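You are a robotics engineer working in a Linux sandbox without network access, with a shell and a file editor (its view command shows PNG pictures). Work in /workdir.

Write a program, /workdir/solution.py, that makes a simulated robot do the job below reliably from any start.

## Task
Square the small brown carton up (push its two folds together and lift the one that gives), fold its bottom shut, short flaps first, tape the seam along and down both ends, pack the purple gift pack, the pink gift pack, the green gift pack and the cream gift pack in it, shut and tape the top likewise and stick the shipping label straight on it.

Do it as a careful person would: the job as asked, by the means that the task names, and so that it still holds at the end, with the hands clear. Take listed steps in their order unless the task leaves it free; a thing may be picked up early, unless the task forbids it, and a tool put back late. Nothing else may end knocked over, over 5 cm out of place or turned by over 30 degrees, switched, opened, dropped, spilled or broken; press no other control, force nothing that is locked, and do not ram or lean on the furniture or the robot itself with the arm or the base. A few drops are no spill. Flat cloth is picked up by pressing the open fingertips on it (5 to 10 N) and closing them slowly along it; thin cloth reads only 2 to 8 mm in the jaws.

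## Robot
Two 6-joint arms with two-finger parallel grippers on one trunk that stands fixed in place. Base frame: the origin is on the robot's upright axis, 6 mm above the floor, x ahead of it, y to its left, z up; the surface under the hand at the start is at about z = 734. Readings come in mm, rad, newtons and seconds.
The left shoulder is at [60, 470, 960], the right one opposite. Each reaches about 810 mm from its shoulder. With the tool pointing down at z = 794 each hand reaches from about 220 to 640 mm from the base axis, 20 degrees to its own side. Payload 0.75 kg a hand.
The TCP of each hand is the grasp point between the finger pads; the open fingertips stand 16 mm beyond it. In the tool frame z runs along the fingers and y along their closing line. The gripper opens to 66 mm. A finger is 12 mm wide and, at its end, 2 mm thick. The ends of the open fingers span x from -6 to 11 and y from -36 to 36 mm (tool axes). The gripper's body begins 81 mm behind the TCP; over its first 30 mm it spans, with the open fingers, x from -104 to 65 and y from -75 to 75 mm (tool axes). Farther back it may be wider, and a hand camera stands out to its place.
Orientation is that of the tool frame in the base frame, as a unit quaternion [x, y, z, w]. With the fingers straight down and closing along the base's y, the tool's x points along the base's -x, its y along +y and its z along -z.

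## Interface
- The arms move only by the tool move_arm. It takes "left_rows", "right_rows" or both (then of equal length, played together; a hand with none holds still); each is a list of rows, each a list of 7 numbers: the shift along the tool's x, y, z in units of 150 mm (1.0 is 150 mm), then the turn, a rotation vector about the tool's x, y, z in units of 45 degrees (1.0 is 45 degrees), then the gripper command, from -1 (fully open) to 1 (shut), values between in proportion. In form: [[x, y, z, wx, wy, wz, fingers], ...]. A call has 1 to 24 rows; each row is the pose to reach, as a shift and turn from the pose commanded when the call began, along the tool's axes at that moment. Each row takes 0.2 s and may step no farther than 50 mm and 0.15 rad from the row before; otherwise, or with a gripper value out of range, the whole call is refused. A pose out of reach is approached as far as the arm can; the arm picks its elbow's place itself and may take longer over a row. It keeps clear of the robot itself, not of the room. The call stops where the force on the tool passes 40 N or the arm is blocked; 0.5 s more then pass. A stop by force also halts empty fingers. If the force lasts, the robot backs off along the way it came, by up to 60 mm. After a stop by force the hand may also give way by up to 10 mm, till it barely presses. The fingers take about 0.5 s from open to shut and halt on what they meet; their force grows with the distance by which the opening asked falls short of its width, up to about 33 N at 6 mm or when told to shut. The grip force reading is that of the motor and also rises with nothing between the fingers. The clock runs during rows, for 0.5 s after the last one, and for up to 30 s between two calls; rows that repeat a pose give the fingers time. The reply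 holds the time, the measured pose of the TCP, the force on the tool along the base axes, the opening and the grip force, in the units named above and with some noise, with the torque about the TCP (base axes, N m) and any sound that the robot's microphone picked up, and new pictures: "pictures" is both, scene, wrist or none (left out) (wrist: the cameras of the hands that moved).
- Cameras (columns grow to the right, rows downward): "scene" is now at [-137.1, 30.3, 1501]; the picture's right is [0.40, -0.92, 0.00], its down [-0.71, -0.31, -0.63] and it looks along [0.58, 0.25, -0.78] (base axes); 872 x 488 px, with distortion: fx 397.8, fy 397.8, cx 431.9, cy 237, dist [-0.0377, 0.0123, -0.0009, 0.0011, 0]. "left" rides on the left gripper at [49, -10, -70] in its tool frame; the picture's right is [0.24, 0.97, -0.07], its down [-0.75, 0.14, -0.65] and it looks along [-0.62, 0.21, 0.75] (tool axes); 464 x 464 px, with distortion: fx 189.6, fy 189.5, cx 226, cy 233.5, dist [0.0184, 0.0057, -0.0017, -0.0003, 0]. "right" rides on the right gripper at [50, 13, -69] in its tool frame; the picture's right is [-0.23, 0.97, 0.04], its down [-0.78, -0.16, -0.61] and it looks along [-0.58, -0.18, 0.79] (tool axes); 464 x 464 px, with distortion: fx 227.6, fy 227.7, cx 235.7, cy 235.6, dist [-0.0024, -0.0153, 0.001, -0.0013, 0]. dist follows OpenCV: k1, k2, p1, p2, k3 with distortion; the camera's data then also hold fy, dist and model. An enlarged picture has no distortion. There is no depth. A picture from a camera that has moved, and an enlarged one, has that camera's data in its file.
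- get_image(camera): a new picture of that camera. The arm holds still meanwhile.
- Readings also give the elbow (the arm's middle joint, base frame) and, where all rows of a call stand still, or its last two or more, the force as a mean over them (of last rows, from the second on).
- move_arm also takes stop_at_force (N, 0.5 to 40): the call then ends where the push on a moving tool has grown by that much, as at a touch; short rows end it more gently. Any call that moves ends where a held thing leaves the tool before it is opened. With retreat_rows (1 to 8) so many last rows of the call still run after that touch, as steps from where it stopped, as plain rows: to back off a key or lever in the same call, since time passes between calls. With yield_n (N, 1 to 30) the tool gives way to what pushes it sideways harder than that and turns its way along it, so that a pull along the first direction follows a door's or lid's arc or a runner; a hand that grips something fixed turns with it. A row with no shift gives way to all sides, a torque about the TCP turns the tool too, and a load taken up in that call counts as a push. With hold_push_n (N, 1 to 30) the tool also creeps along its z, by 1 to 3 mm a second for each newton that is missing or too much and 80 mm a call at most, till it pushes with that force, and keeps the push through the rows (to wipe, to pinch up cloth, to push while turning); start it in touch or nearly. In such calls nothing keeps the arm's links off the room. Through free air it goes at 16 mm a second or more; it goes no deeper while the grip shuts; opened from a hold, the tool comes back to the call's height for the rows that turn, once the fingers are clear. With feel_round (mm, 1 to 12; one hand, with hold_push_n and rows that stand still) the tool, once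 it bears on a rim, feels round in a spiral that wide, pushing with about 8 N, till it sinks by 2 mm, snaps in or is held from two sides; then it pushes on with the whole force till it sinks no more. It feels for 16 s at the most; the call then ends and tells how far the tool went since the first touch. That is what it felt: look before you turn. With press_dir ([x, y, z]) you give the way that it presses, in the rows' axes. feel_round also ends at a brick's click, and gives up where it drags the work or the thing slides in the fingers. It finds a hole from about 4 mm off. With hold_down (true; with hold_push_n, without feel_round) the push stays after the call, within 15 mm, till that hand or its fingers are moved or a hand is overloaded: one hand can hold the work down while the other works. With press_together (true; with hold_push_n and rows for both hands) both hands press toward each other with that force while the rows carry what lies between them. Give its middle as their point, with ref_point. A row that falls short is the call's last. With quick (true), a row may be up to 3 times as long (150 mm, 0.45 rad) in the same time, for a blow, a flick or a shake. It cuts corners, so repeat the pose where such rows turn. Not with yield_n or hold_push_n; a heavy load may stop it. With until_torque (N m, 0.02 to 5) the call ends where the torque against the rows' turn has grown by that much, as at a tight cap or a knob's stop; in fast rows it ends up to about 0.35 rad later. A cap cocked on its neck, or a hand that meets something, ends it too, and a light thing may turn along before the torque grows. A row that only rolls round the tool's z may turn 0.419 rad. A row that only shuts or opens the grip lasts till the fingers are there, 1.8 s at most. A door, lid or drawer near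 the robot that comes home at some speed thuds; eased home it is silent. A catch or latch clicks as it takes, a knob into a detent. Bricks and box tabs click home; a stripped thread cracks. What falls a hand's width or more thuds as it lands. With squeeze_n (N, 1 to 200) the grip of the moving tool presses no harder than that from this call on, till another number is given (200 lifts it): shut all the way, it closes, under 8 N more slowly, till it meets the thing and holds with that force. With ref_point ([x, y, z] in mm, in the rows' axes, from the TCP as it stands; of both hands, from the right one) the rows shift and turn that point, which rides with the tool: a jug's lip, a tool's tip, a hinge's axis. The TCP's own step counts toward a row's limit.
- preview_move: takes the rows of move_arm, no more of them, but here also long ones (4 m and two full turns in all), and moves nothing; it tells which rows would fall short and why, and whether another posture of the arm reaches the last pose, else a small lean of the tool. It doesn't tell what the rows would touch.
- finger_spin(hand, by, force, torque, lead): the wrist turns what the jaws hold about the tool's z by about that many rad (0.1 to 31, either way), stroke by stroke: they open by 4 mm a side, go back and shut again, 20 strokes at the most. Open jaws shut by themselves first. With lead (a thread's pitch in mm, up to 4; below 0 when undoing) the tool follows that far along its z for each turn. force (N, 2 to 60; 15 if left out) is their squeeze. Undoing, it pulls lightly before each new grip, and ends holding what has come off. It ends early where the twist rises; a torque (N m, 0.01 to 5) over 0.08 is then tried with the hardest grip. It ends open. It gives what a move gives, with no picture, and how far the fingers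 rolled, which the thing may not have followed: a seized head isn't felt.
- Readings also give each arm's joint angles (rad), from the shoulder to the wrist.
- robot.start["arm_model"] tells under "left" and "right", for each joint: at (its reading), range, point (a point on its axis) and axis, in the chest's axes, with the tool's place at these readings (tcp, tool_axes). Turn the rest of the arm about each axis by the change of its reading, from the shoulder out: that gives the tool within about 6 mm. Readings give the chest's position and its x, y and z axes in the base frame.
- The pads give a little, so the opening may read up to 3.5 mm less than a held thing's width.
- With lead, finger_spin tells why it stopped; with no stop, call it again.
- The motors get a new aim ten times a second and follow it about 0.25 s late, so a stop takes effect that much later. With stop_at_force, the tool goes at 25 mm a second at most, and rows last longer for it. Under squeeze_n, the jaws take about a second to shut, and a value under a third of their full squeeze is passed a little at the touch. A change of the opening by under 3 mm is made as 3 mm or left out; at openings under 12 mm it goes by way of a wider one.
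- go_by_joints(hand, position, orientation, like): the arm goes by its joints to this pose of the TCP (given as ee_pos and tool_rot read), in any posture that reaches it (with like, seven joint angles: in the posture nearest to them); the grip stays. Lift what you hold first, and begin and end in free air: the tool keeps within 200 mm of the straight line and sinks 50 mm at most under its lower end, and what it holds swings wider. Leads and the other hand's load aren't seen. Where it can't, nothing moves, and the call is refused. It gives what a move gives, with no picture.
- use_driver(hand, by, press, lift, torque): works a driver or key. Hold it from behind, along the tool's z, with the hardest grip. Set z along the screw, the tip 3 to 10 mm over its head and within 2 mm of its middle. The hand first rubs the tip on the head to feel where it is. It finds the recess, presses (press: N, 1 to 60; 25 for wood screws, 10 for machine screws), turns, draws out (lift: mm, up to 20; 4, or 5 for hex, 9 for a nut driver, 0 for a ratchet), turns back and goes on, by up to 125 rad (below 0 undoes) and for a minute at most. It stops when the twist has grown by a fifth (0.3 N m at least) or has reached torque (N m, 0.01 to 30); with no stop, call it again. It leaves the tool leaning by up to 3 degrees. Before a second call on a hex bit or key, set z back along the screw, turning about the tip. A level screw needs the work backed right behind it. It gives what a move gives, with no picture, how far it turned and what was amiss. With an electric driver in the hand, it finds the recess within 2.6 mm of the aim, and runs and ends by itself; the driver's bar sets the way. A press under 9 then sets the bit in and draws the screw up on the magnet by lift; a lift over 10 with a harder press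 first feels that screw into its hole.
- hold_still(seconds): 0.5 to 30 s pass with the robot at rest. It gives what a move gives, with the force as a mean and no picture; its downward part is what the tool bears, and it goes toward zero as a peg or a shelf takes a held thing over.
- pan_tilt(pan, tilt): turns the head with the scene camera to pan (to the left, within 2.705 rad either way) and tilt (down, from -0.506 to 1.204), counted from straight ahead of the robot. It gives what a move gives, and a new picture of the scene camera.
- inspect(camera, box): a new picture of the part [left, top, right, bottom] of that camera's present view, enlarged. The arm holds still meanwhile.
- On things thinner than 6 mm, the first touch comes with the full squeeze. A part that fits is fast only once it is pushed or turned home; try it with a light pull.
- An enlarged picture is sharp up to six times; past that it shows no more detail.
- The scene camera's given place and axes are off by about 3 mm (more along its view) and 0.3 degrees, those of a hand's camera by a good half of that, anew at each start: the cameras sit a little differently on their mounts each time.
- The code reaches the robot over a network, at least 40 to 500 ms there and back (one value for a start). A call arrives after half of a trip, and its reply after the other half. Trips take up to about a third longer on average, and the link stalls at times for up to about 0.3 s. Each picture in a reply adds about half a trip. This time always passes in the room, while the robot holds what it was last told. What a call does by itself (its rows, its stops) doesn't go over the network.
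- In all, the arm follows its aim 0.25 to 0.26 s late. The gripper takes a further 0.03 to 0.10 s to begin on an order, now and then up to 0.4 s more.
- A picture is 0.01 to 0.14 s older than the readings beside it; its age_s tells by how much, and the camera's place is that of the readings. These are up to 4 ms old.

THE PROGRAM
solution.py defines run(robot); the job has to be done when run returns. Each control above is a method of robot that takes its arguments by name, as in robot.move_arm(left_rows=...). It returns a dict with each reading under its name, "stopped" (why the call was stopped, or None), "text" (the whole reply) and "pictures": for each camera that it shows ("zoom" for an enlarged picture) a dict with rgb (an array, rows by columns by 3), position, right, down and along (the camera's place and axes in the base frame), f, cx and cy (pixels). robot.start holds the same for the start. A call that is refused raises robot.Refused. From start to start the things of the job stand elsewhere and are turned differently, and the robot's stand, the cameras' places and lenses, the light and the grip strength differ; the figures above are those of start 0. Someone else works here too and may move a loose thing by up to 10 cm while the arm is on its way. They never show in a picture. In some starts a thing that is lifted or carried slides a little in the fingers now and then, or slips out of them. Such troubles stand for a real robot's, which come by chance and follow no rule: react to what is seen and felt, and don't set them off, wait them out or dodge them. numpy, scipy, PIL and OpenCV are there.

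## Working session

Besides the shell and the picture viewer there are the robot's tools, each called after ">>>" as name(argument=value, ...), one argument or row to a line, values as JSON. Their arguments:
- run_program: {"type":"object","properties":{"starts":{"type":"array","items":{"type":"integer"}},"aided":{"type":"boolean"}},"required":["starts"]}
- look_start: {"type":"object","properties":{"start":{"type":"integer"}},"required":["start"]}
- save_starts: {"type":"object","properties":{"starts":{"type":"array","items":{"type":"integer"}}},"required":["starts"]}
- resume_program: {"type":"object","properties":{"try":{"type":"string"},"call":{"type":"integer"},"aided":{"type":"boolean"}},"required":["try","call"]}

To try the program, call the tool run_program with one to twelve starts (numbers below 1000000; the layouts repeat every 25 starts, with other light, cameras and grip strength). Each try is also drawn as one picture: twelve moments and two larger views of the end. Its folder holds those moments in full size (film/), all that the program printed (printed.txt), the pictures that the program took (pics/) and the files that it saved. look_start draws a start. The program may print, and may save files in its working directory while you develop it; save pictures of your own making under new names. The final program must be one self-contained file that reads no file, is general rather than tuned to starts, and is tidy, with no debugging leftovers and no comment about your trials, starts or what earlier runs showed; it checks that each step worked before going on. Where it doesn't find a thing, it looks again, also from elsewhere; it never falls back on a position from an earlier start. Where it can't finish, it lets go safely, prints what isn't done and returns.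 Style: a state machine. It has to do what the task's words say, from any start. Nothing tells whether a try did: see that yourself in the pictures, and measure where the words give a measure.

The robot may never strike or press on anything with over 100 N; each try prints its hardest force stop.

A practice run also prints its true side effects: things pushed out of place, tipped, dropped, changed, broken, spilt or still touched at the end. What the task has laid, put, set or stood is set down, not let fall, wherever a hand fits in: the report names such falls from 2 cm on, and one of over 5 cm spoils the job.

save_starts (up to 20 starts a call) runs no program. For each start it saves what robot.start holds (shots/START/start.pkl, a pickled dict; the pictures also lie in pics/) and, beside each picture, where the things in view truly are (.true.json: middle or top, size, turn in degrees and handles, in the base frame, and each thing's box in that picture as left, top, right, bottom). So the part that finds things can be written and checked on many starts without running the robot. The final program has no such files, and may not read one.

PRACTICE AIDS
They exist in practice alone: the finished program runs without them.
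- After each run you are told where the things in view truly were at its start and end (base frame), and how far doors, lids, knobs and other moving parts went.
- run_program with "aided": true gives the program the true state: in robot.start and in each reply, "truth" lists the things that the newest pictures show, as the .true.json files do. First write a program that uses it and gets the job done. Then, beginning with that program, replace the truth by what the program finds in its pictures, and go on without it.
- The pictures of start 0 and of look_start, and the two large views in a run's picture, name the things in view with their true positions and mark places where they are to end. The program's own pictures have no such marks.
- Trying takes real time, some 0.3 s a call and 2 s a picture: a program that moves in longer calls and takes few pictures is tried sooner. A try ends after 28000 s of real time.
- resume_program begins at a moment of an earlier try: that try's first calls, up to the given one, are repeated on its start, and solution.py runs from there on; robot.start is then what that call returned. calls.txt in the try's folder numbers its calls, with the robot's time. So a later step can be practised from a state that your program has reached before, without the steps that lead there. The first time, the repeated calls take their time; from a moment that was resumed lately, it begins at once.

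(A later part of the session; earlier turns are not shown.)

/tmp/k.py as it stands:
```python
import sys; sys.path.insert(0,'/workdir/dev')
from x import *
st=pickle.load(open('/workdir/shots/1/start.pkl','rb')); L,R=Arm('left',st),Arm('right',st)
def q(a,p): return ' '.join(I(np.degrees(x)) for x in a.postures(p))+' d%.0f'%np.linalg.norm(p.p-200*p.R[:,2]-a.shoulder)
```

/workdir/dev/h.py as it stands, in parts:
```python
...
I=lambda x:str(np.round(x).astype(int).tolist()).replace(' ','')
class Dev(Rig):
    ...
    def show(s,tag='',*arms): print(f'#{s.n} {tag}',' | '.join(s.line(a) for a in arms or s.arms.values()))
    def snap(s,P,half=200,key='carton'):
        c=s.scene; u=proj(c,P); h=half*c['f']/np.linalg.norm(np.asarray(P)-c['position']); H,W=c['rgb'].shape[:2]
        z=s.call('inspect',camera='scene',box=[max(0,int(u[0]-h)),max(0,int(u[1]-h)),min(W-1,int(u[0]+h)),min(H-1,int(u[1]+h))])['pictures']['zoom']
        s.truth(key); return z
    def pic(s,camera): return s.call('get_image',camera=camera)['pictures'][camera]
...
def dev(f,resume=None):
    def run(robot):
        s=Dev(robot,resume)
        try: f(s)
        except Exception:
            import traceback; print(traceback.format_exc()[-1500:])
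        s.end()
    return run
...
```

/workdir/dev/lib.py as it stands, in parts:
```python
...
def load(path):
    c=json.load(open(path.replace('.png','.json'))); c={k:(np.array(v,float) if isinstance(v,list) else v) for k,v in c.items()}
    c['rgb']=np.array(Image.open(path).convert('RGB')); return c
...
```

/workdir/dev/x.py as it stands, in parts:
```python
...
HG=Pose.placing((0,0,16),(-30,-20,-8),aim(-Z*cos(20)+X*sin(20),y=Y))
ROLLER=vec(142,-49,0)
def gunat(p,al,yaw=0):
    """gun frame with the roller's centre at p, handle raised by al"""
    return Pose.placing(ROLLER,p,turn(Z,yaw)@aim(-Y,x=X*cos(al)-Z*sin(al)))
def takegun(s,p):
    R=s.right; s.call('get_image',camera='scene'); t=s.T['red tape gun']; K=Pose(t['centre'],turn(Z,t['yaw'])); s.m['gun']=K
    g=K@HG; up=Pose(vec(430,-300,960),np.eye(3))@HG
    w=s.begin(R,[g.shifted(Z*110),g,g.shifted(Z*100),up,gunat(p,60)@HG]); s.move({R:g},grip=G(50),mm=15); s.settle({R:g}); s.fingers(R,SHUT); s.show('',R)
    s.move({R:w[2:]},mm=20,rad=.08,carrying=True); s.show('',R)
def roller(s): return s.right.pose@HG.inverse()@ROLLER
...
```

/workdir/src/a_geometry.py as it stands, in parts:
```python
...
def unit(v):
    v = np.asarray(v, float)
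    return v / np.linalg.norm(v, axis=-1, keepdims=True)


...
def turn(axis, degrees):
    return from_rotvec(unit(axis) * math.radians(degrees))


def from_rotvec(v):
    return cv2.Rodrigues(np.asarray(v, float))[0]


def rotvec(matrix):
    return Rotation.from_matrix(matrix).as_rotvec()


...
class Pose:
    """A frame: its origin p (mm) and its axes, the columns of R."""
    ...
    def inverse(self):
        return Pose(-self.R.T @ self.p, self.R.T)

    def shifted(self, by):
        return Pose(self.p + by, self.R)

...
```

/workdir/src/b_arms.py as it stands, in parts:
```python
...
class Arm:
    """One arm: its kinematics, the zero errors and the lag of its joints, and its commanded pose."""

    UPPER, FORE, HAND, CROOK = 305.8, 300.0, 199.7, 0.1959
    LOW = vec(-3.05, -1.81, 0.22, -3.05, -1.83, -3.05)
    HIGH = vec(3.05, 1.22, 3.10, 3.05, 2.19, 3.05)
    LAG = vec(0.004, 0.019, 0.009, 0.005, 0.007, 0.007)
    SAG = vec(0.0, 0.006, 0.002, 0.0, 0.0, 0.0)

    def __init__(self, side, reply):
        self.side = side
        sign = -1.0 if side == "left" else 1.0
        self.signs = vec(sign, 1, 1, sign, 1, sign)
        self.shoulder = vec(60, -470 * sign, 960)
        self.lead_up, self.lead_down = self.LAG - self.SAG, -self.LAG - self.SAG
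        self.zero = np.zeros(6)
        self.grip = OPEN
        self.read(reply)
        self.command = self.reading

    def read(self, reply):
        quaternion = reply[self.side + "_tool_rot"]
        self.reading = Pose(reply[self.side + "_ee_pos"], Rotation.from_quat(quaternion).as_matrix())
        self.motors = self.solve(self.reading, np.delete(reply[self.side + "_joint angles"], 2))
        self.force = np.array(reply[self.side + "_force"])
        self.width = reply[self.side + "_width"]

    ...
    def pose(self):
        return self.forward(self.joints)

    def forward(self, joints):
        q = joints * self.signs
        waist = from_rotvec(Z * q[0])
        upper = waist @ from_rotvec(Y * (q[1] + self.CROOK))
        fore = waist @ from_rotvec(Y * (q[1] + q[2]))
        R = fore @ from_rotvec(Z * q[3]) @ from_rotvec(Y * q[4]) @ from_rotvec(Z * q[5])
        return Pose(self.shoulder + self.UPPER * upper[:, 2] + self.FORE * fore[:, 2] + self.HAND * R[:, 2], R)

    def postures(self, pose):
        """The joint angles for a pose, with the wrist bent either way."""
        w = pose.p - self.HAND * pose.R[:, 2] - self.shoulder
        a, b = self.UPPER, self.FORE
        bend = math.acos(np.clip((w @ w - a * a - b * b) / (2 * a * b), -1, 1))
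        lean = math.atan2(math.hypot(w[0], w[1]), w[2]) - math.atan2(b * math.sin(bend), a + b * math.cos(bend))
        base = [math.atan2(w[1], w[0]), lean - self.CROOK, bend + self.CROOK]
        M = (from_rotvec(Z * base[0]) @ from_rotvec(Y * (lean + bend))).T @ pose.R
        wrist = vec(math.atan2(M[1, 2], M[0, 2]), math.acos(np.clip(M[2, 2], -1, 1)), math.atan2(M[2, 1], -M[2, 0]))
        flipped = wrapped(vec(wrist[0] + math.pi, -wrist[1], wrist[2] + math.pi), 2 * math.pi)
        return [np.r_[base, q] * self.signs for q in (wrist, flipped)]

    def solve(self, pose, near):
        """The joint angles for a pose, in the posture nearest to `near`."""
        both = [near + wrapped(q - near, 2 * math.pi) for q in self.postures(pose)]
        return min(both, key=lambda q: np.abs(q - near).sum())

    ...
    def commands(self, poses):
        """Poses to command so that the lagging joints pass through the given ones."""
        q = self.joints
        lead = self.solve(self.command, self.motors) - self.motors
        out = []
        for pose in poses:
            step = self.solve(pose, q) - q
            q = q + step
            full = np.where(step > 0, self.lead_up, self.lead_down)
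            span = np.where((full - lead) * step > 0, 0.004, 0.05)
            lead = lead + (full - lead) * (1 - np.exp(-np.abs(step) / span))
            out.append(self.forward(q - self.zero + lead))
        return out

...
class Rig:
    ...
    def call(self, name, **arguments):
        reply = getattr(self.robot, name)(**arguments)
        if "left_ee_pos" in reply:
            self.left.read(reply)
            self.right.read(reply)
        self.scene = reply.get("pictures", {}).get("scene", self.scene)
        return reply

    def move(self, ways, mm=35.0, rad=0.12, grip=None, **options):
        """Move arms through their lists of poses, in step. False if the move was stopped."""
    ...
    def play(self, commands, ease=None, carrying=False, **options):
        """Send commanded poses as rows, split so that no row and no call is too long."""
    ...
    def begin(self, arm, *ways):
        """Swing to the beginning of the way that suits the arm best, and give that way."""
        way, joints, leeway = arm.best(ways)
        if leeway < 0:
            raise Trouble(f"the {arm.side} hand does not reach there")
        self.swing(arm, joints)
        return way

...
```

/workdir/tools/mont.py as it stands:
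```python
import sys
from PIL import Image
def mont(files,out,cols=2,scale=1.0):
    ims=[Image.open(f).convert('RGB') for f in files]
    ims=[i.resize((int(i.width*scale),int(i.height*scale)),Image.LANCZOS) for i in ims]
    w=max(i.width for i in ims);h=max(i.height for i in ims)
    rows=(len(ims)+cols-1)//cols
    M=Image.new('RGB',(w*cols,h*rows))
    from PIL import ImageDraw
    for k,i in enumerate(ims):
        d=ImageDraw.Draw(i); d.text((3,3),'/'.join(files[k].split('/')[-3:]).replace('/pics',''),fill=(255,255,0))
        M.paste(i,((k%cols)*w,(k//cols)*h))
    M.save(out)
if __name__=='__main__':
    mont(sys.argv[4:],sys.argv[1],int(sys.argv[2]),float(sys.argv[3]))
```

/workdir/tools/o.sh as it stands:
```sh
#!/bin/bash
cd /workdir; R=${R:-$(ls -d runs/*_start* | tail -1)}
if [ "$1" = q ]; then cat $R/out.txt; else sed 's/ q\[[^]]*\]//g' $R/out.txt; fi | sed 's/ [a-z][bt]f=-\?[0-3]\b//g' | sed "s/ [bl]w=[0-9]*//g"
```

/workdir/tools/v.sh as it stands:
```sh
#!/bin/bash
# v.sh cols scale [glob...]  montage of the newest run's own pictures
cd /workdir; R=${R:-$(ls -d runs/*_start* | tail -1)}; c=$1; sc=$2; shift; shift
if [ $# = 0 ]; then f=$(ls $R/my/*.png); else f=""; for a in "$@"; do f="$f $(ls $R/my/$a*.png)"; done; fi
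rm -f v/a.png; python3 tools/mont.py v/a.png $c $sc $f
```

View /workdir/v/a.png

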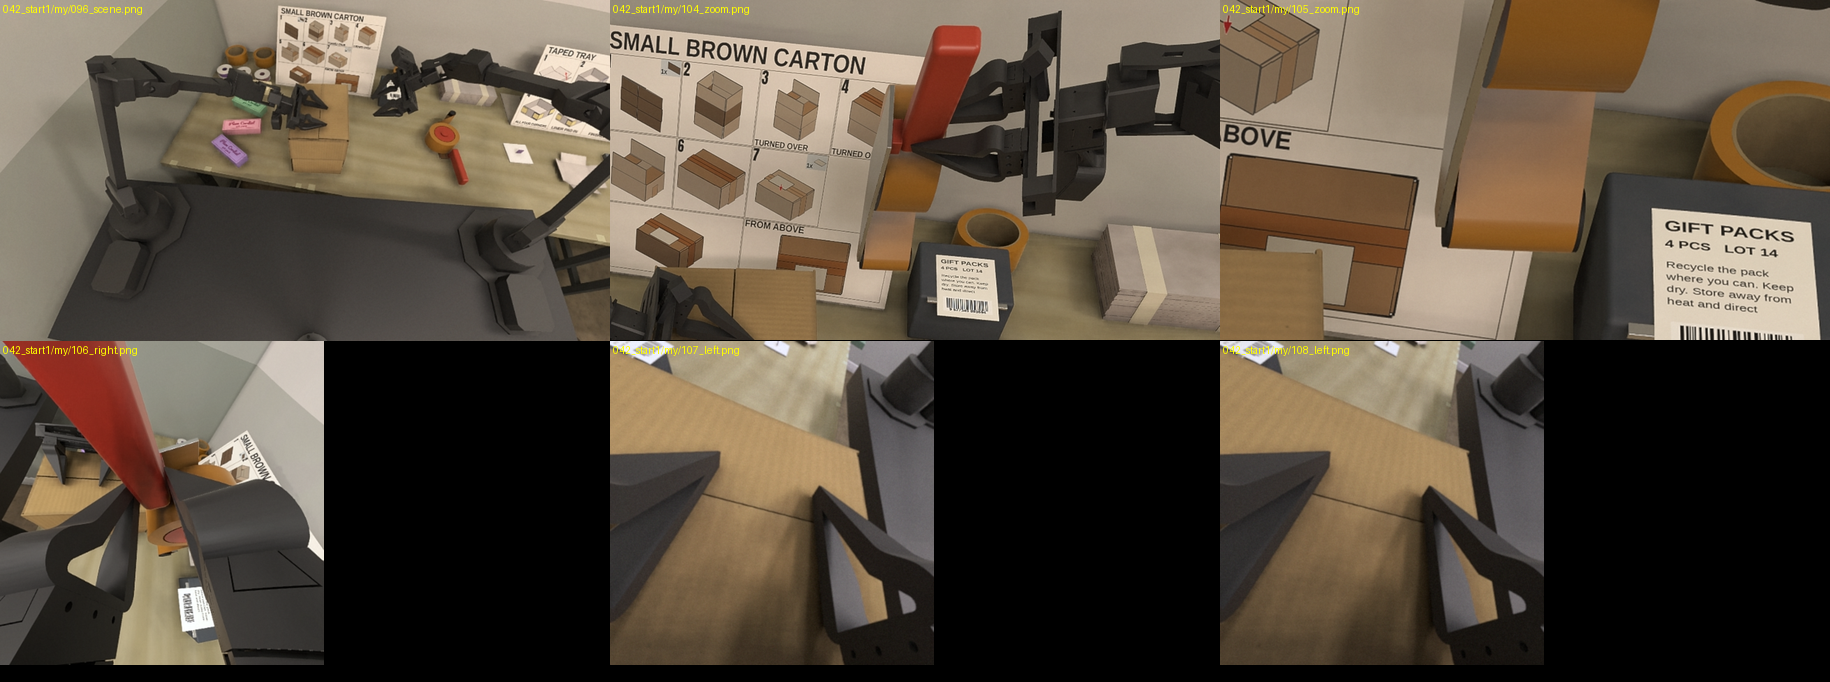

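```bash
cd /workdir && cat >> dev/x.py <<'E'
def roller(s): return s.right.pose@HG.inverse()@ROLLER
def gshow(s,tag=''):
    K=s.right.pose@HG.inverse(); print(f'#{s.n} {tag} roller{I(K@ROLLER)} al {math.degrees(math.asin(-K.R[2,0])):.0f} FR{I(s.right.force)} e{I(s.right.reading.p-s.right.command.p)} w{s.right.width} FL{I(s.left.force)}')
def gmove(s,pts,**k): return s.move({s.right:[gunat(vec(*p[:3]),p[3])@HG for p in pts]},carrying=True,**k)
E
cat > solution.py <<'E'
import sys; sys.path.insert(0,'/workdir/dev')
from x import *
def f(s):
    L,R=s.left,s.right
    s.play({L:[L.command.shifted(-Z*4)]})
    p=vec(560,-130,980); takegun(s,p); gshow(s)
    gmove(s,[(590,31,975,62)]); gshow(s)
    gmove(s,[(590,31,868,62)],mm=15); gshow(s)
    for x in (570,563,558,553): gmove(s,[(x,31,868,62)],mm=4); gshow(s,x)
    s.snap(vec(520,31,926),150,'gun|carton')
    for z in (885,905,925): gmove(s,[(555,31,z,62)],mm=5); gshow(s,z)
    s.snap(vec(520,31,926),150,'gun|carton')
    gmove(s,[(555,31,935,58),(548,31,936,52),(530,31,934,45)],mm=4,rad=.04); gshow(s)
    s.snap(vec(520,31,926),150,'gun|carton')
    gmove(s,[(490,30,934,38)],mm=5,rad=.04); gshow(s)
    s.snap(vec(520,31,926),150,'gun|carton'); s.pic('right')
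run=dev(f,('041',95))
E
python3 tools/dry.py
```

```text
dry ok
```

>>> resume_program(
  try="041_start1",
  call=95,
  aided=true,
)

```text
start 1: the program ran to its end; ended at 205 s after 26 calls; force stops 0; side effects: order carton front bottom is still touched; order gun is still touched; order carton back bottom is still touched; picture: runs/043_start1/film.png
truly, at the start (base frame, mm): small brown carton middle [378.0, 60.0, 737.0], turned -99.0 degrees; purple gift pack middle [364.0, 347.0, 752.0], turned -127.0 degrees; small brown carton inside top [334.0, 67.0, 824.0], turned -99.0 degrees; pink gift pack middle [479.0, 327.0, 752.0], turned -82.0 degrees; green gift pack middle [597.0, 325.0, 752.0], turned -115.0 degrees; cream gift pack middle [710.0, 328.0, 752.0], turned -96.0 degrees; shipping label middle [672.0, -265.0, 811.0], turned -93.0 degrees; small brown carton back wall middle [352.0, -108.0, 747.0], turned to 178.0 degrees (shut 90.0, open 0.0); small brown carton back bottom flap middle [260.0, -94.0, 747.0], turned to 0.0 degrees (shut 90.0, open 0.0); small brown carton back top flap middle [445.0, -122.0, 747.0], turned to 0.0 degrees (shut 90.0, open 0.0); small brown carton left wall middle [383.0, 95.0, 744.0], turned to 2.0 degrees (shut 90.0, open 0.0); small brown carton front bottom flap middle [285.0, 74.0, 737.0], turned to 0.0 degrees (shut 90.0, open 0.0); small brown carton front top flap middle [471.0, 46.0, 737.0], turned to 0.0 degrees (shut 90.0, open 0.0); small brown carton left bottom flap middle [294.0, 108.0, 744.0], turned to 0.0 degrees (shut 90.0, open 0.0); small brown carton left top flap middle [472.0, 81.0, 744.0], turned to 0.0 degrees (shut 90.0, open 0.0); red tape gun middle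 [443.0, -438.0, 765.0], turned 4.0 degrees
truly, at the end (base frame, mm): small brown carton middle [390.0, -60.0, 872.0], turned 4.0 degrees; purple gift pack middle [364.0, 347.0, 752.0], turned -127.0 degrees; small brown carton inside top [383.0, 27.0, 917.0], turned 4.0 degrees; pink gift pack middle [479.0, 327.0, 752.0], turned -82.0 degrees; green gift pack middle [597.0, 325.0, 752.0], turned -115.0 degrees; cream gift pack middle [710.0, 328.0, 752.0], turned -96.0 degrees; shipping label middle [672.0, -265.0, 811.0], turned -93.0 degrees; small brown carton front bottom flap middle [386.0, -17.0, 923.0], turned to 90.3 degrees (shut 90.0, open 0.0); small brown carton back bottom flap middle [379.0, 70.0, 924.0], turned to 88.8 degrees (shut 90.0, open 0.0); red tape gun middle [421.0, 27.0, 1047.0], turned 4.0 degrees; small brown carton right bottom flap middle [461.0, 32.0, 919.0], turned to 90.0 degrees (shut 90.0, open 0.0); small brown carton left bottom flap middle [304.0, 21.0, 919.0], turned to 90.0 degrees (shut 90.0, open 0.0); small brown carton back wall middle [376.0, 113.0, 872.0], turned to 89.8 degrees (shut 90.0, open 0.0); small brown carton right wall middle [504.0, 36.0, 872.0], turned to 90.2 degrees (shut 90.0, open 0.0); small brown carton left wall middle [261.0, 18.0, 872.0], turned to 90.2 degrees (shut 90.0, open 0.0); small brown carton front top flap middle [389.0, -58.0, 778.0], turned to 1.6 degrees (shut 90.0, open 0.0)
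truly, parts that move: small brown carton back wall turns from 90 (shut) to 0 (open) degrees: 178 at the start, 88.8 to 178 on the way, 89.8 at the end; small brown carton back bottom flap turns from 90 (shut) to 0 (open) degrees: 0 at the start, 0 to 88.9 on the way, 88.8 at the end; small brown carton back top flap turns from 90 (shut) to 0 (open) degrees: 0 at the start, 0 to 0.2 on the way, 0.2 at the end; small brown carton left wall turns from 90 (shut) to 0 (open) degrees: 2 at the start, 2 to 91.2 on the way, 90.2 at the end; small brown carton front bottom flap turns from 90 (shut) to 0 (open) degrees: 0 at the start, 0 to 90.3 on the way, 90.3 at the end; small brown carton front top flap turns from 90 (shut) to 0 (open) degrees: 0 at the start, 0 to 5.9 on the way, 1.6 at the end; small brown carton left bottom flap turns from 90 (shut) to 0 (open) degrees: 0 at the start, 0 to 90 on the way, 90 at the end; small brown carton left top flap turns from 90 (shut) to 0 (open) degrees: 0 at the start, 0 to 0 on the way, -0 at the end
```

```bash
cd /workdir && tools/o.sh && tools/v.sh 3 0.6 '1*'
```

```text
#103  r p[410,-459,773] e[-10,0,-14] F[0,2,0] w21.8
#105  r p[498,-136,1131] e[-1,-2,-15] F[-5,-2,-4] w21.8
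#105  roller[556,-133,961] al 62 FR[-5,-2,-4] e[-1,-2,-15] w21.8 FL[0,1,9]
#106  roller[582,27,946] al 65 FR[-10,-8,-7] e[1,-1,-21] w21.8 FL[0,0,11]
#107  roller[587,24,837] al 64 FR[5,3,-1] e[2,-1,-21] w21.8 FL[0,0,10]
#108 570 roller[579,15,833] al 63 FR[17,8,-6] e[16,-7,-49] w21.8 FL[-1,0,10]
#109 563 roller[568,22,843] al 62 FR[16,7,-6] e[17,-7,-47] w21.8 FL[-2,0,11]
#110 558 roller[557,27,848] al 63 FR[13,6,-4] e[16,-6,-46] w21.8 FL[-1,0,12]
#111 553 roller[555,27,848] al 62 FR[15,6,-5] e[17,-5,-46] w21.8 FL[-1,-1,10]
#112 TRUTH [ [408,-58,872] yaw 4.0 tilt 90] [red tape gun [530,37,998] yaw 9.0 tilt 93] bbf=89 fbf=90 lbf=90 rbf=90 rw=91
#113 885 roller[548,31,864] al 63 FR[4,1,-8] e[11,-1,-55] w21.8 FL[-2,0,10]
#114 905 roller[549,27,882] al 64 FR[1,1,-8] e[4,5,-55] w21.8 FL[-1,0,10]
#115 925 roller[552,25,905] al 64 FR[1,2,-8] e[7,5,-55] w21.8 FL[1,-1,10]
#116 TRUTH [ [408,-58,872] yaw 4.0 tilt 90] [red tape gun [531,37,1055] yaw 8.0 tilt 93] bbf=89 fbf=90 lbf=90 rbf=90 rw=91
#117  roller[538,21,911] al 45 FR[12,7,-4] e[11,-1,-35] w21.8 FL[-2,0,11]
#118 TRUTH [ [408,-58,872] yaw 4.0 tilt 90] [red tape gun [469,33,1045] yaw 5.0 tilt 92] bbf=89 fbf=90 lbf=90 rbf=90 rw=91
#119   !! ['heard: rip, rip']
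#119  roller[506,15,921] al 37 FR[10,5,-2] e[17,-5,-26] w22.6 FL[-6,1,10]
#120 TRUTH [ [390,-60,872] yaw 4.0 tilt 90] [red tape gun [421,27,1047] yaw 4.0 tilt 91] bbf=89 fbf=90 lbf=90 rbf=90 rw=90
```

View /workdir/v/a.png

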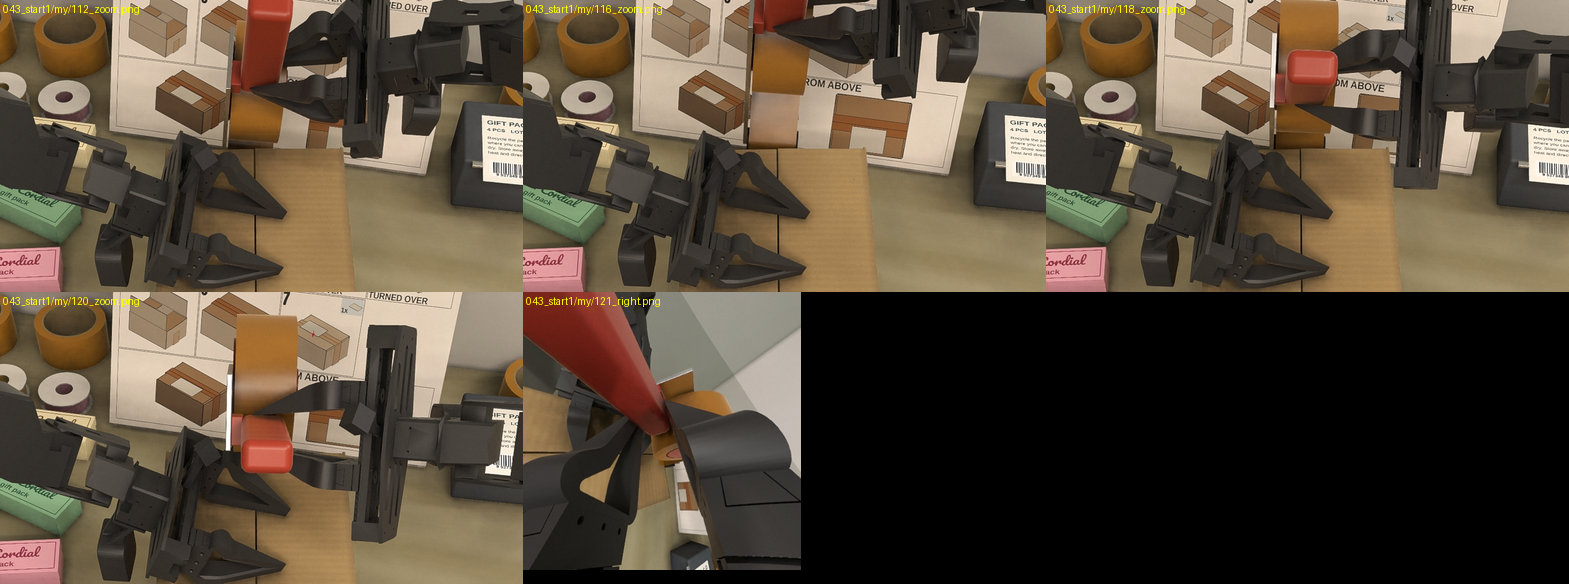

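```bash
cd /workdir
cat >> /tmp/k.py <<'E'
def jac(a,q):
    P=a.forward(q); J=[]
    for j in range(6):
        Q=a.forward(q+np.eye(6)[j]*1e-5); J.append(np.r_[(Q.p-P.p)/1000,rotvec(Q.R@P.R.T)]/1e-5)
    return np.array(J).T
def states(run,a=0,b=9999):
    log=pickle.load(open(glob.glob(f'/workdir/runs/{run}*/log.pkl')[0],'rb'))
    return [(k,pickle.loads(v)) for k,v in sorted(log.items()) if a<=k<=b]
E
cat > /tmp/a.py <<'E'
exec(open('/tmp/k.py').read())
S=states('043'); A=[];B=[]
for k,d in S:
    for a in d['arms'].values():
        e=a.solve(a.command,a.motors)-a.motors; J=jac(a,a.motors)
        if abs(a.motors[4])>.4: A.append(-np.linalg.inv(J.T)[:3]*e); B.append(a.force)
A=np.concatenate(A);B=np.concatenate(B); K=least_squares(lambda k:A@k-B,np.ones(6)*50,loss='soft_l1').x; print(K,np.std(A@K-B),np.median(abs(A@K-B)),np.std(B))
last=None
for k,d in S:
    a=d['right']
    if k>=99 and (last is None or abs(a.motors-last).max()>.002):
        J=jac(a,a.motors); e=a.solve(a.command,a.motors)-a.motors
        print(k,'e',I(e*1000),'dq',I((a.motors-(a.motors if last is None else last))*1000),'tau/N',np.round(J[2],2).tolist(),I(a.force)); last=a.motors
E
python3 /tmp/a.py
```

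```text
[ 98.9  56.2  56.3 -35.  -50.5 -27.8] 4.593592547220291 1.9886889355591195 6.823244486887918
99 e [-4,2,4,51,-16,-54] dq [0,0,0,0,0,0] tau/N [0.0, -0.35, -0.2, 0.0, -0.07, 0.0] [1,0,3]
100 e [-2,-32,-7,17,-4,-16] dq [-3,-2,1,52,-19,-56] tau/N [0.0, -0.35, -0.2, 0.0, -0.07, 0.0] [3,1,-4]
101 e [2,-32,-12,25,5,-19] dq [0,-7,0,-32,12,34] tau/N [0.0, -0.35, -0.2, 0.0, -0.07, 0.0] [-2,1,-4]
102 e [3,-33,-8,-2,-3,-3] dq [1,-1,-7,44,2,-36] tau/N [0.0, -0.35, -0.21, 0.0, -0.07, 0.0] [1,0,-2]
103 e [1,-32,-9,-10,-1,10] dq [2,0,1,8,-2,-12] tau/N [0.0, -0.35, -0.21, 0.0, -0.07, 0.0] [0,2,0]
104 e [-4,-8,-24,9,5,3] dq [327,-203,-746,301,1081,921] tau/N [0.0, -0.43, -0.35, 0.09, -0.04, 0.0] [-7,-3,-6]
105 e [2,-6,-23,19,-4,-5] dq [2,156,-182,780,-162,403] tau/N [0.0, -0.53, -0.4, 0.16, -0.01, 0.0] [-5,-2,-4]
106 e [2,3,-57,-4,6,8] dq [261,469,-740,-257,-104,475] tau/N [0.0, -0.67, -0.43, 0.13, -0.08, 0.0] [-10,-8,-7]
107 e [3,-29,3,19,-8,-13] dq [-5,20,332,281,-150,-438] tau/N [0.0, -0.67, -0.43, 0.13, -0.01, 0.0] [5,3,-1]
108 e [22,-73,5,24,0,3] dq [7,-58,118,52,-42,-84] tau/N [0.0, -0.66, -0.43, 0.12, 0.01, 0.0] [17,8,-6]
109 e [21,-69,2,22,8,8] dq [19,-37,42,26,-15,-26] tau/N [0.0, -0.66, -0.43, 0.12, 0.01, 0.0] [16,7,-6]
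110 e [18,-66,-3,16,14,14] dq [11,-23,31,20,-2,-8] tau/N [0.0, -0.65, -0.43, 0.12, 0.01, 0.0] [13,6,-4]
111 e [21,-72,7,17,4,10] dq [3,-10,17,9,0,-20] tau/N [0.0, -0.65, -0.43, 0.12, 0.02, 0.0] [15,6,-5]
113 e [9,-71,-15,15,8,0] dq [13,-14,-39,-73,10,96] tau/N [0.0, -0.65, -0.43, 0.12, -0.0, 0.0] [4,1,-8]
114 e [-3,-70,-21,5,1,-4] dq [-11,-15,-38,-51,22,86] tau/N [0.0, -0.65, -0.44, 0.13, -0.01, 0.0] [1,1,-8]
115 e [-2,-68,-18,21,3,-22] dq [-1,-13,-55,-76,16,101] tau/N [0.0, -0.65, -0.44, 0.13, -0.03, 0.0] [1,2,-8]
117 e [14,-54,-3,9,1,23] dq [113,-210,454,434,-247,-772] tau/N [0.0, -0.61, -0.45, 0.09, 0.05, 0.0] [12,7,-4]
119 e [30,-47,5,22,2,14] dq [93,-116,226,390,-77,-495] tau/N [0.0, -0.58, -0.45, 0.06, 0.11, 0.0] [10,5,-2]
```

```bash
cd /workdir && sed -i 's/^        self.width = reply\[self.side + "_width"\]/        self.torque = np.array(reply[self.side + "_wrist_torque"])\n&/' src/b_arms.py && cat > solution.py <<'E'
import sys; sys.path.insert(0,'/workdir/dev')
from x import *
def f(s):
    L,R=s.left,s.right; rng=np.random.default_rng(0); D=[]
    def wig(arms,tag):
        q0={a:a.solve(a.command,a.motors) for a in arms}
        for n in (2,8):
            d=rng.choice([-1,1],6)*vec(.05,.07,.06,.1,.1,.1)
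            for sg in(1,-1):
                m0={a:a.motors for a in arms}; c0={a:a.solve(a.command,a.motors) for a in arms}
                s.play({a:[a.forward(c0[a]+(q0[a]+sg*d-c0[a])*(k+1)/n) for k in range(n)] for a in arms})
                for a in arms: D.append((a.side,tag,n,a.motors,a.solve(a.command,a.motors),a.motors-m0[a],np.r_[a.force,a.torque]))
    for x,y,z,t in ((300,400,950,0),(450,300,950,10),(550,170,1000,45),(350,150,1100,70)):
        for a,k in((L,1),(R,-1)):
            d=unit(vec(x,k*y,960)-a.shoulder); s.begin(a,[Pose((x,k*y,z),aim(-Z*cos(t)+turn(Z,-k*30)@d*sin(t),x=-Z-d))])
        wig((L,R),0)
    s.begin(L,[Pose((300,420,1100),aim(-Z,y=Y))]); s.begin(R,[Pose((250,-560,1050),aim(-Z,y=Y))]); s.call('pan_tilt',pan=0,tilt=.87)
    takegun(s,vec(500,-130,980)); wig([R],1)
    for p in ((570,30,900,62),(430,30,940,40),(300,30,900,45)): gmove(s,[p]); wig([R],1)
    pickle.dump(D,open('D.pkl','wb')); s.show()
run=dev(f)
E
python3 tools/dry.py 2>&1 | tail -3
```

```text
DRY #54 right limit [72,0,119,176,19,-38]
DRY #55 right limit [77,-4,126,182,13,-49]
dry ok
```

>>> run_program(
  starts=[1,4],
  aided=true,
)

```text
start 1: the program ran to its end; ended at 108 s after 54 calls; force stops 0; side effects: order gun is still touched; picture: runs/044_start1/film.png
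truly, at the start (base frame, mm): small brown carton middle [378.0, 60.0, 737.0], turned -99.0 degrees; purple gift pack middle [364.0, 347.0, 752.0], turned -127.0 degrees; small brown carton inside top [334.0, 67.0, 824.0], turned -99.0 degrees; pink gift pack middle [479.0, 327.0, 752.0], turned -82.0 degrees; green gift pack middle [597.0, 325.0, 752.0], turned -115.0 degrees; cream gift pack middle [710.0, 328.0, 752.0], turned -96.0 degrees; shipping label middle [672.0, -265.0, 811.0], turned -93.0 degrees; small brown carton back wall middle [352.0, -108.0, 747.0], turned to 178.0 degrees (shut 90.0, open 0.0); small brown carton back bottom flap middle [260.0, -94.0, 747.0], turned to 0.0 degrees (shut 90.0, open 0.0); small brown carton back top flap middle [445.0, -122.0, 747.0], turned to 0.0 degrees (shut 90.0, open 0.0); small brown carton left wall middle [383.0, 95.0, 744.0], turned to 2.0 degrees (shut 90.0, open 0.0); small brown carton front bottom flap middle [285.0, 74.0, 737.0], turned to 0.0 degrees (shut 90.0, open 0.0); small brown carton front top flap middle [471.0, 46.0, 737.0], turned to 0.0 degrees (shut 90.0, open 0.0); small brown carton left bottom flap middle [294.0, 108.0, 744.0], turned to 0.0 degrees (shut 90.0, open 0.0); small brown carton left top flap middle [472.0, 81.0, 744.0], turned to 0.0 degrees (shut 90.0, open 0.0); red tape gun middle [443.0, -438.0, 765.0], turned 4.0 degrees
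truly, at the end (base frame, mm): small brown carton middle [350.0, 59.0, 737.0], turned -100.0 degrees; purple gift pack middle [364.0, 347.0, 752.0], turned -127.0 degrees; small brown carton inside top [306.0, 67.0, 824.0], turned -100.0 degrees; pink gift pack middle [479.0, 327.0, 752.0], turned -82.0 degrees; green gift pack middle [597.0, 325.0, 752.0], turned -115.0 degrees; cream gift pack middle [710.0, 328.0, 752.0], turned -96.0 degrees; shipping label middle [672.0, -265.0, 811.0], turned -93.0 degrees; red tape gun middle [212.0, -4.0, 1016.0], turned -28.0 degrees; small brown carton back bottom flap middle [229.0, -93.0, 747.0], turned to 0.0 degrees (shut 90.0, open 0.0); small brown carton front bottom flap middle [257.0, 75.0, 737.0], turned to 0.0 degrees (shut 90.0, open 0.0); small brown carton left bottom flap middle [267.0, 109.0, 744.0], turned to 0.0 degrees (shut 90.0, open 0.0); small brown carton back wall middle [322.0, -108.0, 747.0], turned to 178.0 degrees (shut 90.0, open 0.0); small brown carton left wall middle [356.0, 94.0, 744.0], turned to 2.0 degrees (shut 90.0, open 0.0); small brown carton back top flap middle [414.0, -124.0, 747.0], turned to 0.4 degrees (shut 90.0, open 0.0); small brown carton front top flap middle [442.0, 44.0, 737.0], turned to 0.0 degrees (shut 90.0, open 0.0); small brown carton left top flap middle [444.0, 79.0, 744.0], turned to 0.0 degrees (shut 90.0, open 0.0)
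truly, parts that move: small brown carton back wall turns from 90 (shut) to 0 (open) degrees: 178 at the start, 178 to 178 on the way, 178 at the end; small brown carton back bottom flap turns from 90 (shut) to 0 (open) degrees: 0 at the start, 0 to 0 on the way, 0 at the end; small brown carton back top flap turns from 90 (shut) to 0 (open) degrees: 0 at the start, 0 to 0.4 on the way, 0.4 at the end; small brown carton left wall turns from 90 (shut) to 0 (open) degrees: 2 at the start, 2 to 2 on the way, 2 at the end; small brown carton front bottom flap turns from 90 (shut) to 0 (open) degrees: 0 at the start, 0 to 0 on the way, 0 at the end; small brown carton front top flap turns from 90 (shut) to 0 (open) degrees: 0 at the start, 0 to 0 on the way, 0 at the end; small brown carton left bottom flap turns from 90 (shut) to 0 (open) degrees: 0 at the start, 0 to 0 on the way, 0 at the end; small brown carton left top flap turns from 90 (shut) to 0 (open) degrees: 0 at the start, 0 to 0 on the way, 0 at the end

start 4: the program ran to its end; ended at 97 s after 55 calls; force stops 0; side effects: order gun is still touched; picture: runs/044_start4/film.png
truly, at the start (base frame, mm): small brown carton middle [349.0, 58.0, 746.0], turned -74.0 degrees; purple gift pack middle [294.0, 342.0, 760.0], turned -81.0 degrees; small brown carton inside top [306.0, 46.0, 833.0], turned -74.0 degrees; pink gift pack middle [384.0, 307.0, 760.0], turned -93.0 degrees; green gift pack middle [513.0, 172.0, 760.0], turned -79.0 degrees; cream gift pack middle [592.0, 333.0, 760.0], turned -57.0 degrees; shipping label middle [596.0, -272.0, 819.0], turned -73.0 degrees; small brown carton front bottom flap middle [259.0, 32.0, 746.0], turned to 0.0 degrees (shut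 90.0, open 0.0); small brown carton left bottom flap middle [253.0, 67.0, 753.0], turned to 0.0 degrees (shut 90.0, open 0.0); small brown carton back bottom flap middle [306.0, -131.0, 756.0], turned to 0.0 degrees (shut 90.0, open 0.0); small brown carton left wall middle [339.0, 92.0, 753.0], turned to 2.0 degrees (shut 90.0, open 0.0); small brown carton back wall middle [396.0, -105.0, 756.0], turned to 178.0 degrees (shut 90.0, open 0.0); small brown carton front top flap middle [439.0, 84.0, 746.0], turned to 0.0 degrees (shut 90.0, open 0.0); small brown carton left top flap middle [425.0, 117.0, 753.0], turned to 0.0 degrees (shut 90.0, open 0.0); small brown carton back top flap middle [486.0, -79.0, 756.0], turned to 0.0 degrees (shut 90.0, open 0.0); red tape gun middle [354.0, -353.0, 773.0], turned 61.0 degrees
truly, at the end (base frame, mm): small brown carton middle [349.0, 58.0, 746.0], turned -74.0 degrees; purple gift pack middle [294.0, 342.0, 760.0], turned -81.0 degrees; pink gift pack middle [384.0, 307.0, 760.0], turned -93.0 degrees; green gift pack middle [513.0, 172.0, 760.0], turned -79.0 degrees; cream gift pack middle [592.0, 333.0, 760.0], turned -57.0 degrees; shipping label middle [596.0, -272.0, 819.0], turned -73.0 degrees; red tape gun middle [231.0, 8.0, 1003.0], turned -5.0 degrees; small brown carton left bottom flap middle [253.0, 67.0, 753.0], turned to 0.0 degrees (shut 90.0, open 0.0); small brown carton front bottom flap middle [259.0, 32.0, 746.0], turned to 0.0 degrees (shut 90.0, open 0.0); small brown carton back bottom flap middle [306.0, -131.0, 756.0], turned to 0.0 degrees (shut 90.0, open 0.0); small brown carton left wall middle [339.0, 92.0, 753.0], turned to 2.0 degrees (shut 90.0, open 0.0); small brown carton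 back wall middle [396.0, -105.0, 756.0], turned to 178.0 degrees (shut 90.0, open 0.0); small brown carton left top flap middle [425.0, 117.0, 753.0], turned to 0.0 degrees (shut 90.0, open 0.0); small brown carton front top flap middle [439.0, 84.0, 746.0], turned to 0.0 degrees (shut 90.0, open 0.0); small brown carton back top flap middle [486.0, -79.0, 756.0], turned to 0.0 degrees (shut 90.0, open 0.0)
truly, parts that move: small brown carton front bottom flap turns from 90 (shut) to 0 (open) degrees: 0 at the start, 0 to 0 on the way, 0 at the end; small brown carton left bottom flap turns from 90 (shut) to 0 (open) degrees: 0 at the start, 0 to 0 on the way, 0 at the end; small brown carton back bottom flap turns from 90 (shut) to 0 (open) degrees: 0 at the start, 0 to 0 on the way, 0 at the end; small brown carton left wall turns from 90 (shut) to 0 (open) degrees: 2 at the start, 2 to 2 on the way, 2 at the end; small brown carton back wall turns from 90 (shut) to 0 (open) degrees: 178 at the start, 178 to 178 on the way, 178 at the end; small brown carton front top flap turns from 90 (shut) to 0 (open) degrees: 0 at the start, 0 to 0 on the way, 0 at the end; small brown carton left top flap turns from 90 (shut) to 0 (open) degrees: 0 at the start, 0 to 0 on the way, 0 at the end; small brown carton back top flap turns from 90 (shut) to 0 (open) degrees: 0 at the start, 0 to 0 on the way, 0 at the end
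```

```bash
cd /workdir && cat runs/044*/out.txt; cat > /tmp/a.py <<'E'
exec(open('/tmp/k.py').read())
np.set_printoptions(precision=2)
for f in sorted(glob.glob('/workdir/runs/044*/D.pkl')):
  D=pickle.load(open(f,'rb'))
  for a in(L,R):
    d=[x for x in D if x[0]==a.side]
    e=np.array([x[4]-x[3] for x in d]); tau=np.array([-jac(a,x[3]).T@x[6] for x in d]); sg=np.sign([x[5] for x in d])
    print(f[14:24],a.side,'K',(e*tau).sum(0)/(e*e).sum(0),'res',np.std(tau-e*(e*tau).sum(0)/(e*e).sum(0),0))
    for i in range(0,len(d),4):
        J=jac(a,(d[i][3]+d[i+1][3])/2)
        print(' ',d[i][1],'arm',I(J[2,1:5]*1000),'half fast',I(500*(e[i]*sg[i]+e[i+1]*sg[i+1])),'slow',I(500*(e[i+2]*sg[i+2]+e[i+3]*sg[i+3])),'mid',I(500*(e[i+2]+e[i+3])))
E
python3 /tmp/a.py
```

```text
#33  r p[410,-461,772] e[-10,-1,-14] F[1,0,0] w22.2 q[1,18,136,11,7,-14]
#35  r p[440,-137,1130] e[2,-2,-10] F[2,1,-2] w21.8 q[23,4,97,74,55,60]
#44   !! ['stopped in row 8 (right hand): the arm was blocked; the commanded pose is now the measured one']
#45   !! ['stopped in row 4 (right hand): the arm was blocked; the commanded pose is now the measured one']
#54  l p[301,419,1091] e[0,0,0] F[-1,1,0] w65.9 q[12,-20,104,0,97,12] | r p[175,1,1025] e[7,0,-18] F[3,7,-6] w21.8 q[76,-2,126,174,14,-42]
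#34  r p[354,-394,781] e[-5,-1,-8] F[4,0,0] w21.8 q[4,14,140,48,22,-102]
#36  r p[438,-136,1130] e[0,-1,-10] F[1,-1,-1] w21.8 q[23,4,97,74,55,60]
#55  l p[301,419,1090] e[1,-1,-10] F[1,-1,-4] w66.0 q[12,-20,105,0,97,12] | r p[171,2,1018] e[3,2,-25] F[1,7,-6] w21.8 q[76,-1,126,176,13,-43]
044_start1 left K [ 5.19 28.   43.8   8.4  12.2   1.99] res [0.24 0.55 0.83 0.18 0.43 0.03]
  0 arm [-247,-272,0,3] half fast [4,7,13,5,7,6] slow [6,-6,12,4,4,-3] mid [2,-6,-8,-1,-2,3]
  0 arm [-425,-305,18,-23] half fast [4,17,7,4,8,3] slow [2,12,-2,5,0,-1] mid [-2,-27,7,2,-6,-1]
  0 arm [-568,-393,85,-66] half fast [6,20,6,2,9,3] slow [0,20,3,1,0,3] mid [3,-21,-4,0,-2,1]
  0 arm [-408,-403,133,27] half fast [4,13,10,5,3,-4] slow [4,12,9,3,3,0] mid [1,-15,-7,4,-1,0]
044_start1 right K [13.1  61.65 35.81  0.8  -8.98  2.85] res [0.66 1.12 1.36 0.38 0.72 0.09]
  0 arm [-247,-272,0,3] half fast [4,13,7,5,1,2] slow [-1,10,8,2,1,6] mid [-1,-10,-5,1,-4,-4]
  0 arm [-422,-305,17,-23] half fast [8,28,-10,5,18,9] slow [2,17,-5,3,5,3] mid [1,-18,-5,-1,5,4]
  0 arm [-569,-395,84,-69] half fast [7,22,3,7,13,4] slow [2,23,-6,2,6,4] mid [-2,-23,-6,-1,6,4]
  0 arm [-408,-403,133,27] half fast [2,18,5,5,6,-2] slow [6,14,12,-4,6,8] mid [-2,-16,-2,6,-2,-8]
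  1 arm [-483,-394,155,7] half fast [-1,18,16,1,12,1] slow [3,22,8,2,2,8] mid [-2,-29,-9,15,-2,-15]
  1 arm [-662,-423,129,-15] half fast [3,62,-10,12,9,-6] slow [2,-9,-1,4,2,8] mid [2,-9,-1,4,-2,-8]
  1 arm [-630,-390,112,28] half fast [0,37,8,-1,9,4] slow [4,32,-1,10,6,-13] mid [1,-32,26,24,-9,-13]
  1 arm [-507,-442,7,191] half fast [3,19,9,36,5,-29] slow [18,19,4,53,11,70] mid [18,-17,-9,75,0,-70]
044_start4 left K [28.12 36.81 56.14 12.82 -3.41  0.43] res [0.23 0.58 0.6  0.18 0.35 0.04]
  0 arm [-249,-271,-1,4] half fast [2,14,7,4,4,4] slow [3,16,4,3,3,5] mid [-1,-13,-6,3,0,-2]
  0 arm [-423,-305,17,-23] half fast [0,18,15,8,2,-1] slow [2,20,6,3,10,3] mid [1,-21,-4,-2,2,3]
  0 arm [-566,-394,84,-67] half fast [-1,22,6,7,4,8] slow [2,23,2,4,4,5] mid [-2,-19,-11,2,4,0]
  0 arm [-408,-403,133,26] half fast [2,17,10,7,6,1] slow [2,13,8,3,2,2] mid [1,-15,-7,0,-3,-2]
044_start4 right K [  1.36  65.97 129.03   1.94  15.74   2.9 ] res [0.41 0.99 0.86 0.4  0.5  0.1 ]
  0 arm [-248,-272,-1,3] half fast [5,10,8,7,2,0] slow [5,13,6,5,2,4] mid [-3,-7,-8,3,0,-4]
  0 arm [-422,-305,17,-23] half fast [1,20,2,8,13,0] slow [1,17,5,9,8,3] mid [1,-19,-2,1,-5,3]
  0 arm [-566,-393,85,-67] half fast [3,18,6,7,7,8] slow [3,17,7,0,3,9] mid [-2,-22,-5,3,-1,1]
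  0 arm [-408,-403,133,26] half fast [8,12,7,-2,-1,10] slow [4,10,7,1,2,-8] mid [1,-13,-10,-1,-2,3]
  1 arm [-483,-395,154,7] half fast [-1,16,9,9,11,9] slow [0,21,6,5,4,5] mid [0,-29,-8,15,-3,-12]
  1 arm [-660,-427,129,-18] half fast [-1,29,0,9,9,-3] slow [2,27,5,1,2,6] mid [1,-40,-14,11,0,-13]
  1 arm [-548,-451,51,126] half fast [1,22,11,12,7,1] slow [2,21,9,16,7,-19] mid [-2,-32,-13,9,7,-19]
  1 arm [-507,-440,6,191] half fast [-5,17,10,65,3,-56] slow [7,20,6,57,8,57] mid [7,-28,-9,43,12,-57]
```

```bash
cd /workdir && python3 - <<'E'
p='/workdir/src/b_arms.py'; t=open(p).read()
t=t.replace('''    LAG = vec(0.004, 0.019, 0.009, 0.005, 0.007, 0.007)
    SAG = vec(0.0, 0.006, 0.002, 0.0, 0.0, 0.0)
''','''    LAG = vec(0.004, 0.001, 0.001, 0.004, 0.005, 0.004)
    SOFT = vec(0.0, 5.5, 3.0, 15.0, 10.0, 40.0) * 1e-6
    load = 0.0
''')
t=t.replace("        self.lead_up, self.lead_down = self.LAG - self.SAG, -self.LAG - self.SAG\n","")
a=t.index('    def forward(self'); b=t.index('    def postures(self')
t=t[:a]+'''    def chain(self, joints):
        """The frames of the upper arm, the forearm, the wrist and the tool."""
        q = joints * self.signs
        waist = from_rotvec(Z * q[0])
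        upper = Pose(self.shoulder, waist @ from_rotvec(Y * (q[1] + self.CROOK)))
        fore = Pose(upper @ (0, 0, self.UPPER), waist @ from_rotvec(Y * (q[1] + q[2])) @ from_rotvec(Z * q[3]))
        wrist = fore @ Pose((0, 0, self.FORE), from_rotvec(Y * q[4]))
        return upper, fore, wrist, wrist @ Pose((0, 0, self.HAND), from_rotvec(Z * q[5]))

    def forward(self, joints):
        return self.chain(joints)[-1]

    def droop(self, joints):
        """How far the joints sag under the arm's weight and its load, and how far friction holds them back."""
        upper, fore, wrist, tool = self.chain(joints)
        axes = np.array([Z, upper.R[:, 1], upper.R[:, 1], fore.R[:, 2], fore.R[:, 1], tool.R[:, 2]])
        origins = np.array([upper.p, upper.p, fore.p, wrist.p, wrist.p, wrist.p])

        def levers(point):
            return np.cross(axes, point - origins)[:, 2] * self.signs * self.SOFT

        own = (4.5 * levers(wrist.p) + 3.6 * levers(tool.p)) * vec(1, 1, 0.8, 0.2, 0.2, 0)
        held = self.load * levers(tool @ (-60, 0, 20))
        return 0.85 * own + held, self.LAG + 0.9 * np.abs(own) + 0.25 * np.abs(held)

'''+t[b:]
t=t.replace('''            full = np.where(step > 0, self.lead_up, self.lead_down)
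''','''            sag, lag = self.droop(q)
            full = sag + np.sign(step) * lag
''')
open(p,'w').write(t)
E
sed -i "s/s.fingers(R,SHUT); s.show('',R)\n    s.move({R:w\[2:\]}/X/; s/^    s.move({R:w\[2:\]},mm=20,rad=.08,carrying=True)/    R.load=4; s.move({R:w[2:]},mm=20,rad=.08,carrying=True)/" dev/x.py
cat > solution.py <<'E'
import sys; sys.path.insert(0,'/workdir/dev')
from x import *
def f(s):
    L,R=s.left,s.right
    s.play({L:[L.command]*6},hold_push_n=20,hold_down=True,press_dir=(L.command.R.T@-Z).tolist()); s.show('',L)
    p=vec(560,-130,980); takegun(s,p); gshow(s)
    gmove(s,[(590,31,975,62)],mm=20); gshow(s)
    gmove(s,[(590,31,868,62)],mm=15); gshow(s)
    for x in (575,566): gmove(s,[(x,31,868,62)],mm=4); gshow(s,x)
    D=lambda d:dict(hold_push_n=3,press_dir=(R.command.R.T@d).tolist())
    s.play({R:[R.command]*6},**D(-X)); gshow(s,'push')
    s.snap(vec(520,31,926),150,'gun|carton')
    for z in (895,925): gmove(s,[(roller(s)[0],31,z,62)],mm=5,**D(-X)); gshow(s,z)
    s.snap(vec(520,31,926),150,'gun|carton')
run=dev(f,('041',95))
E
python3 tools/dry.py
```

```text
dry ok
```

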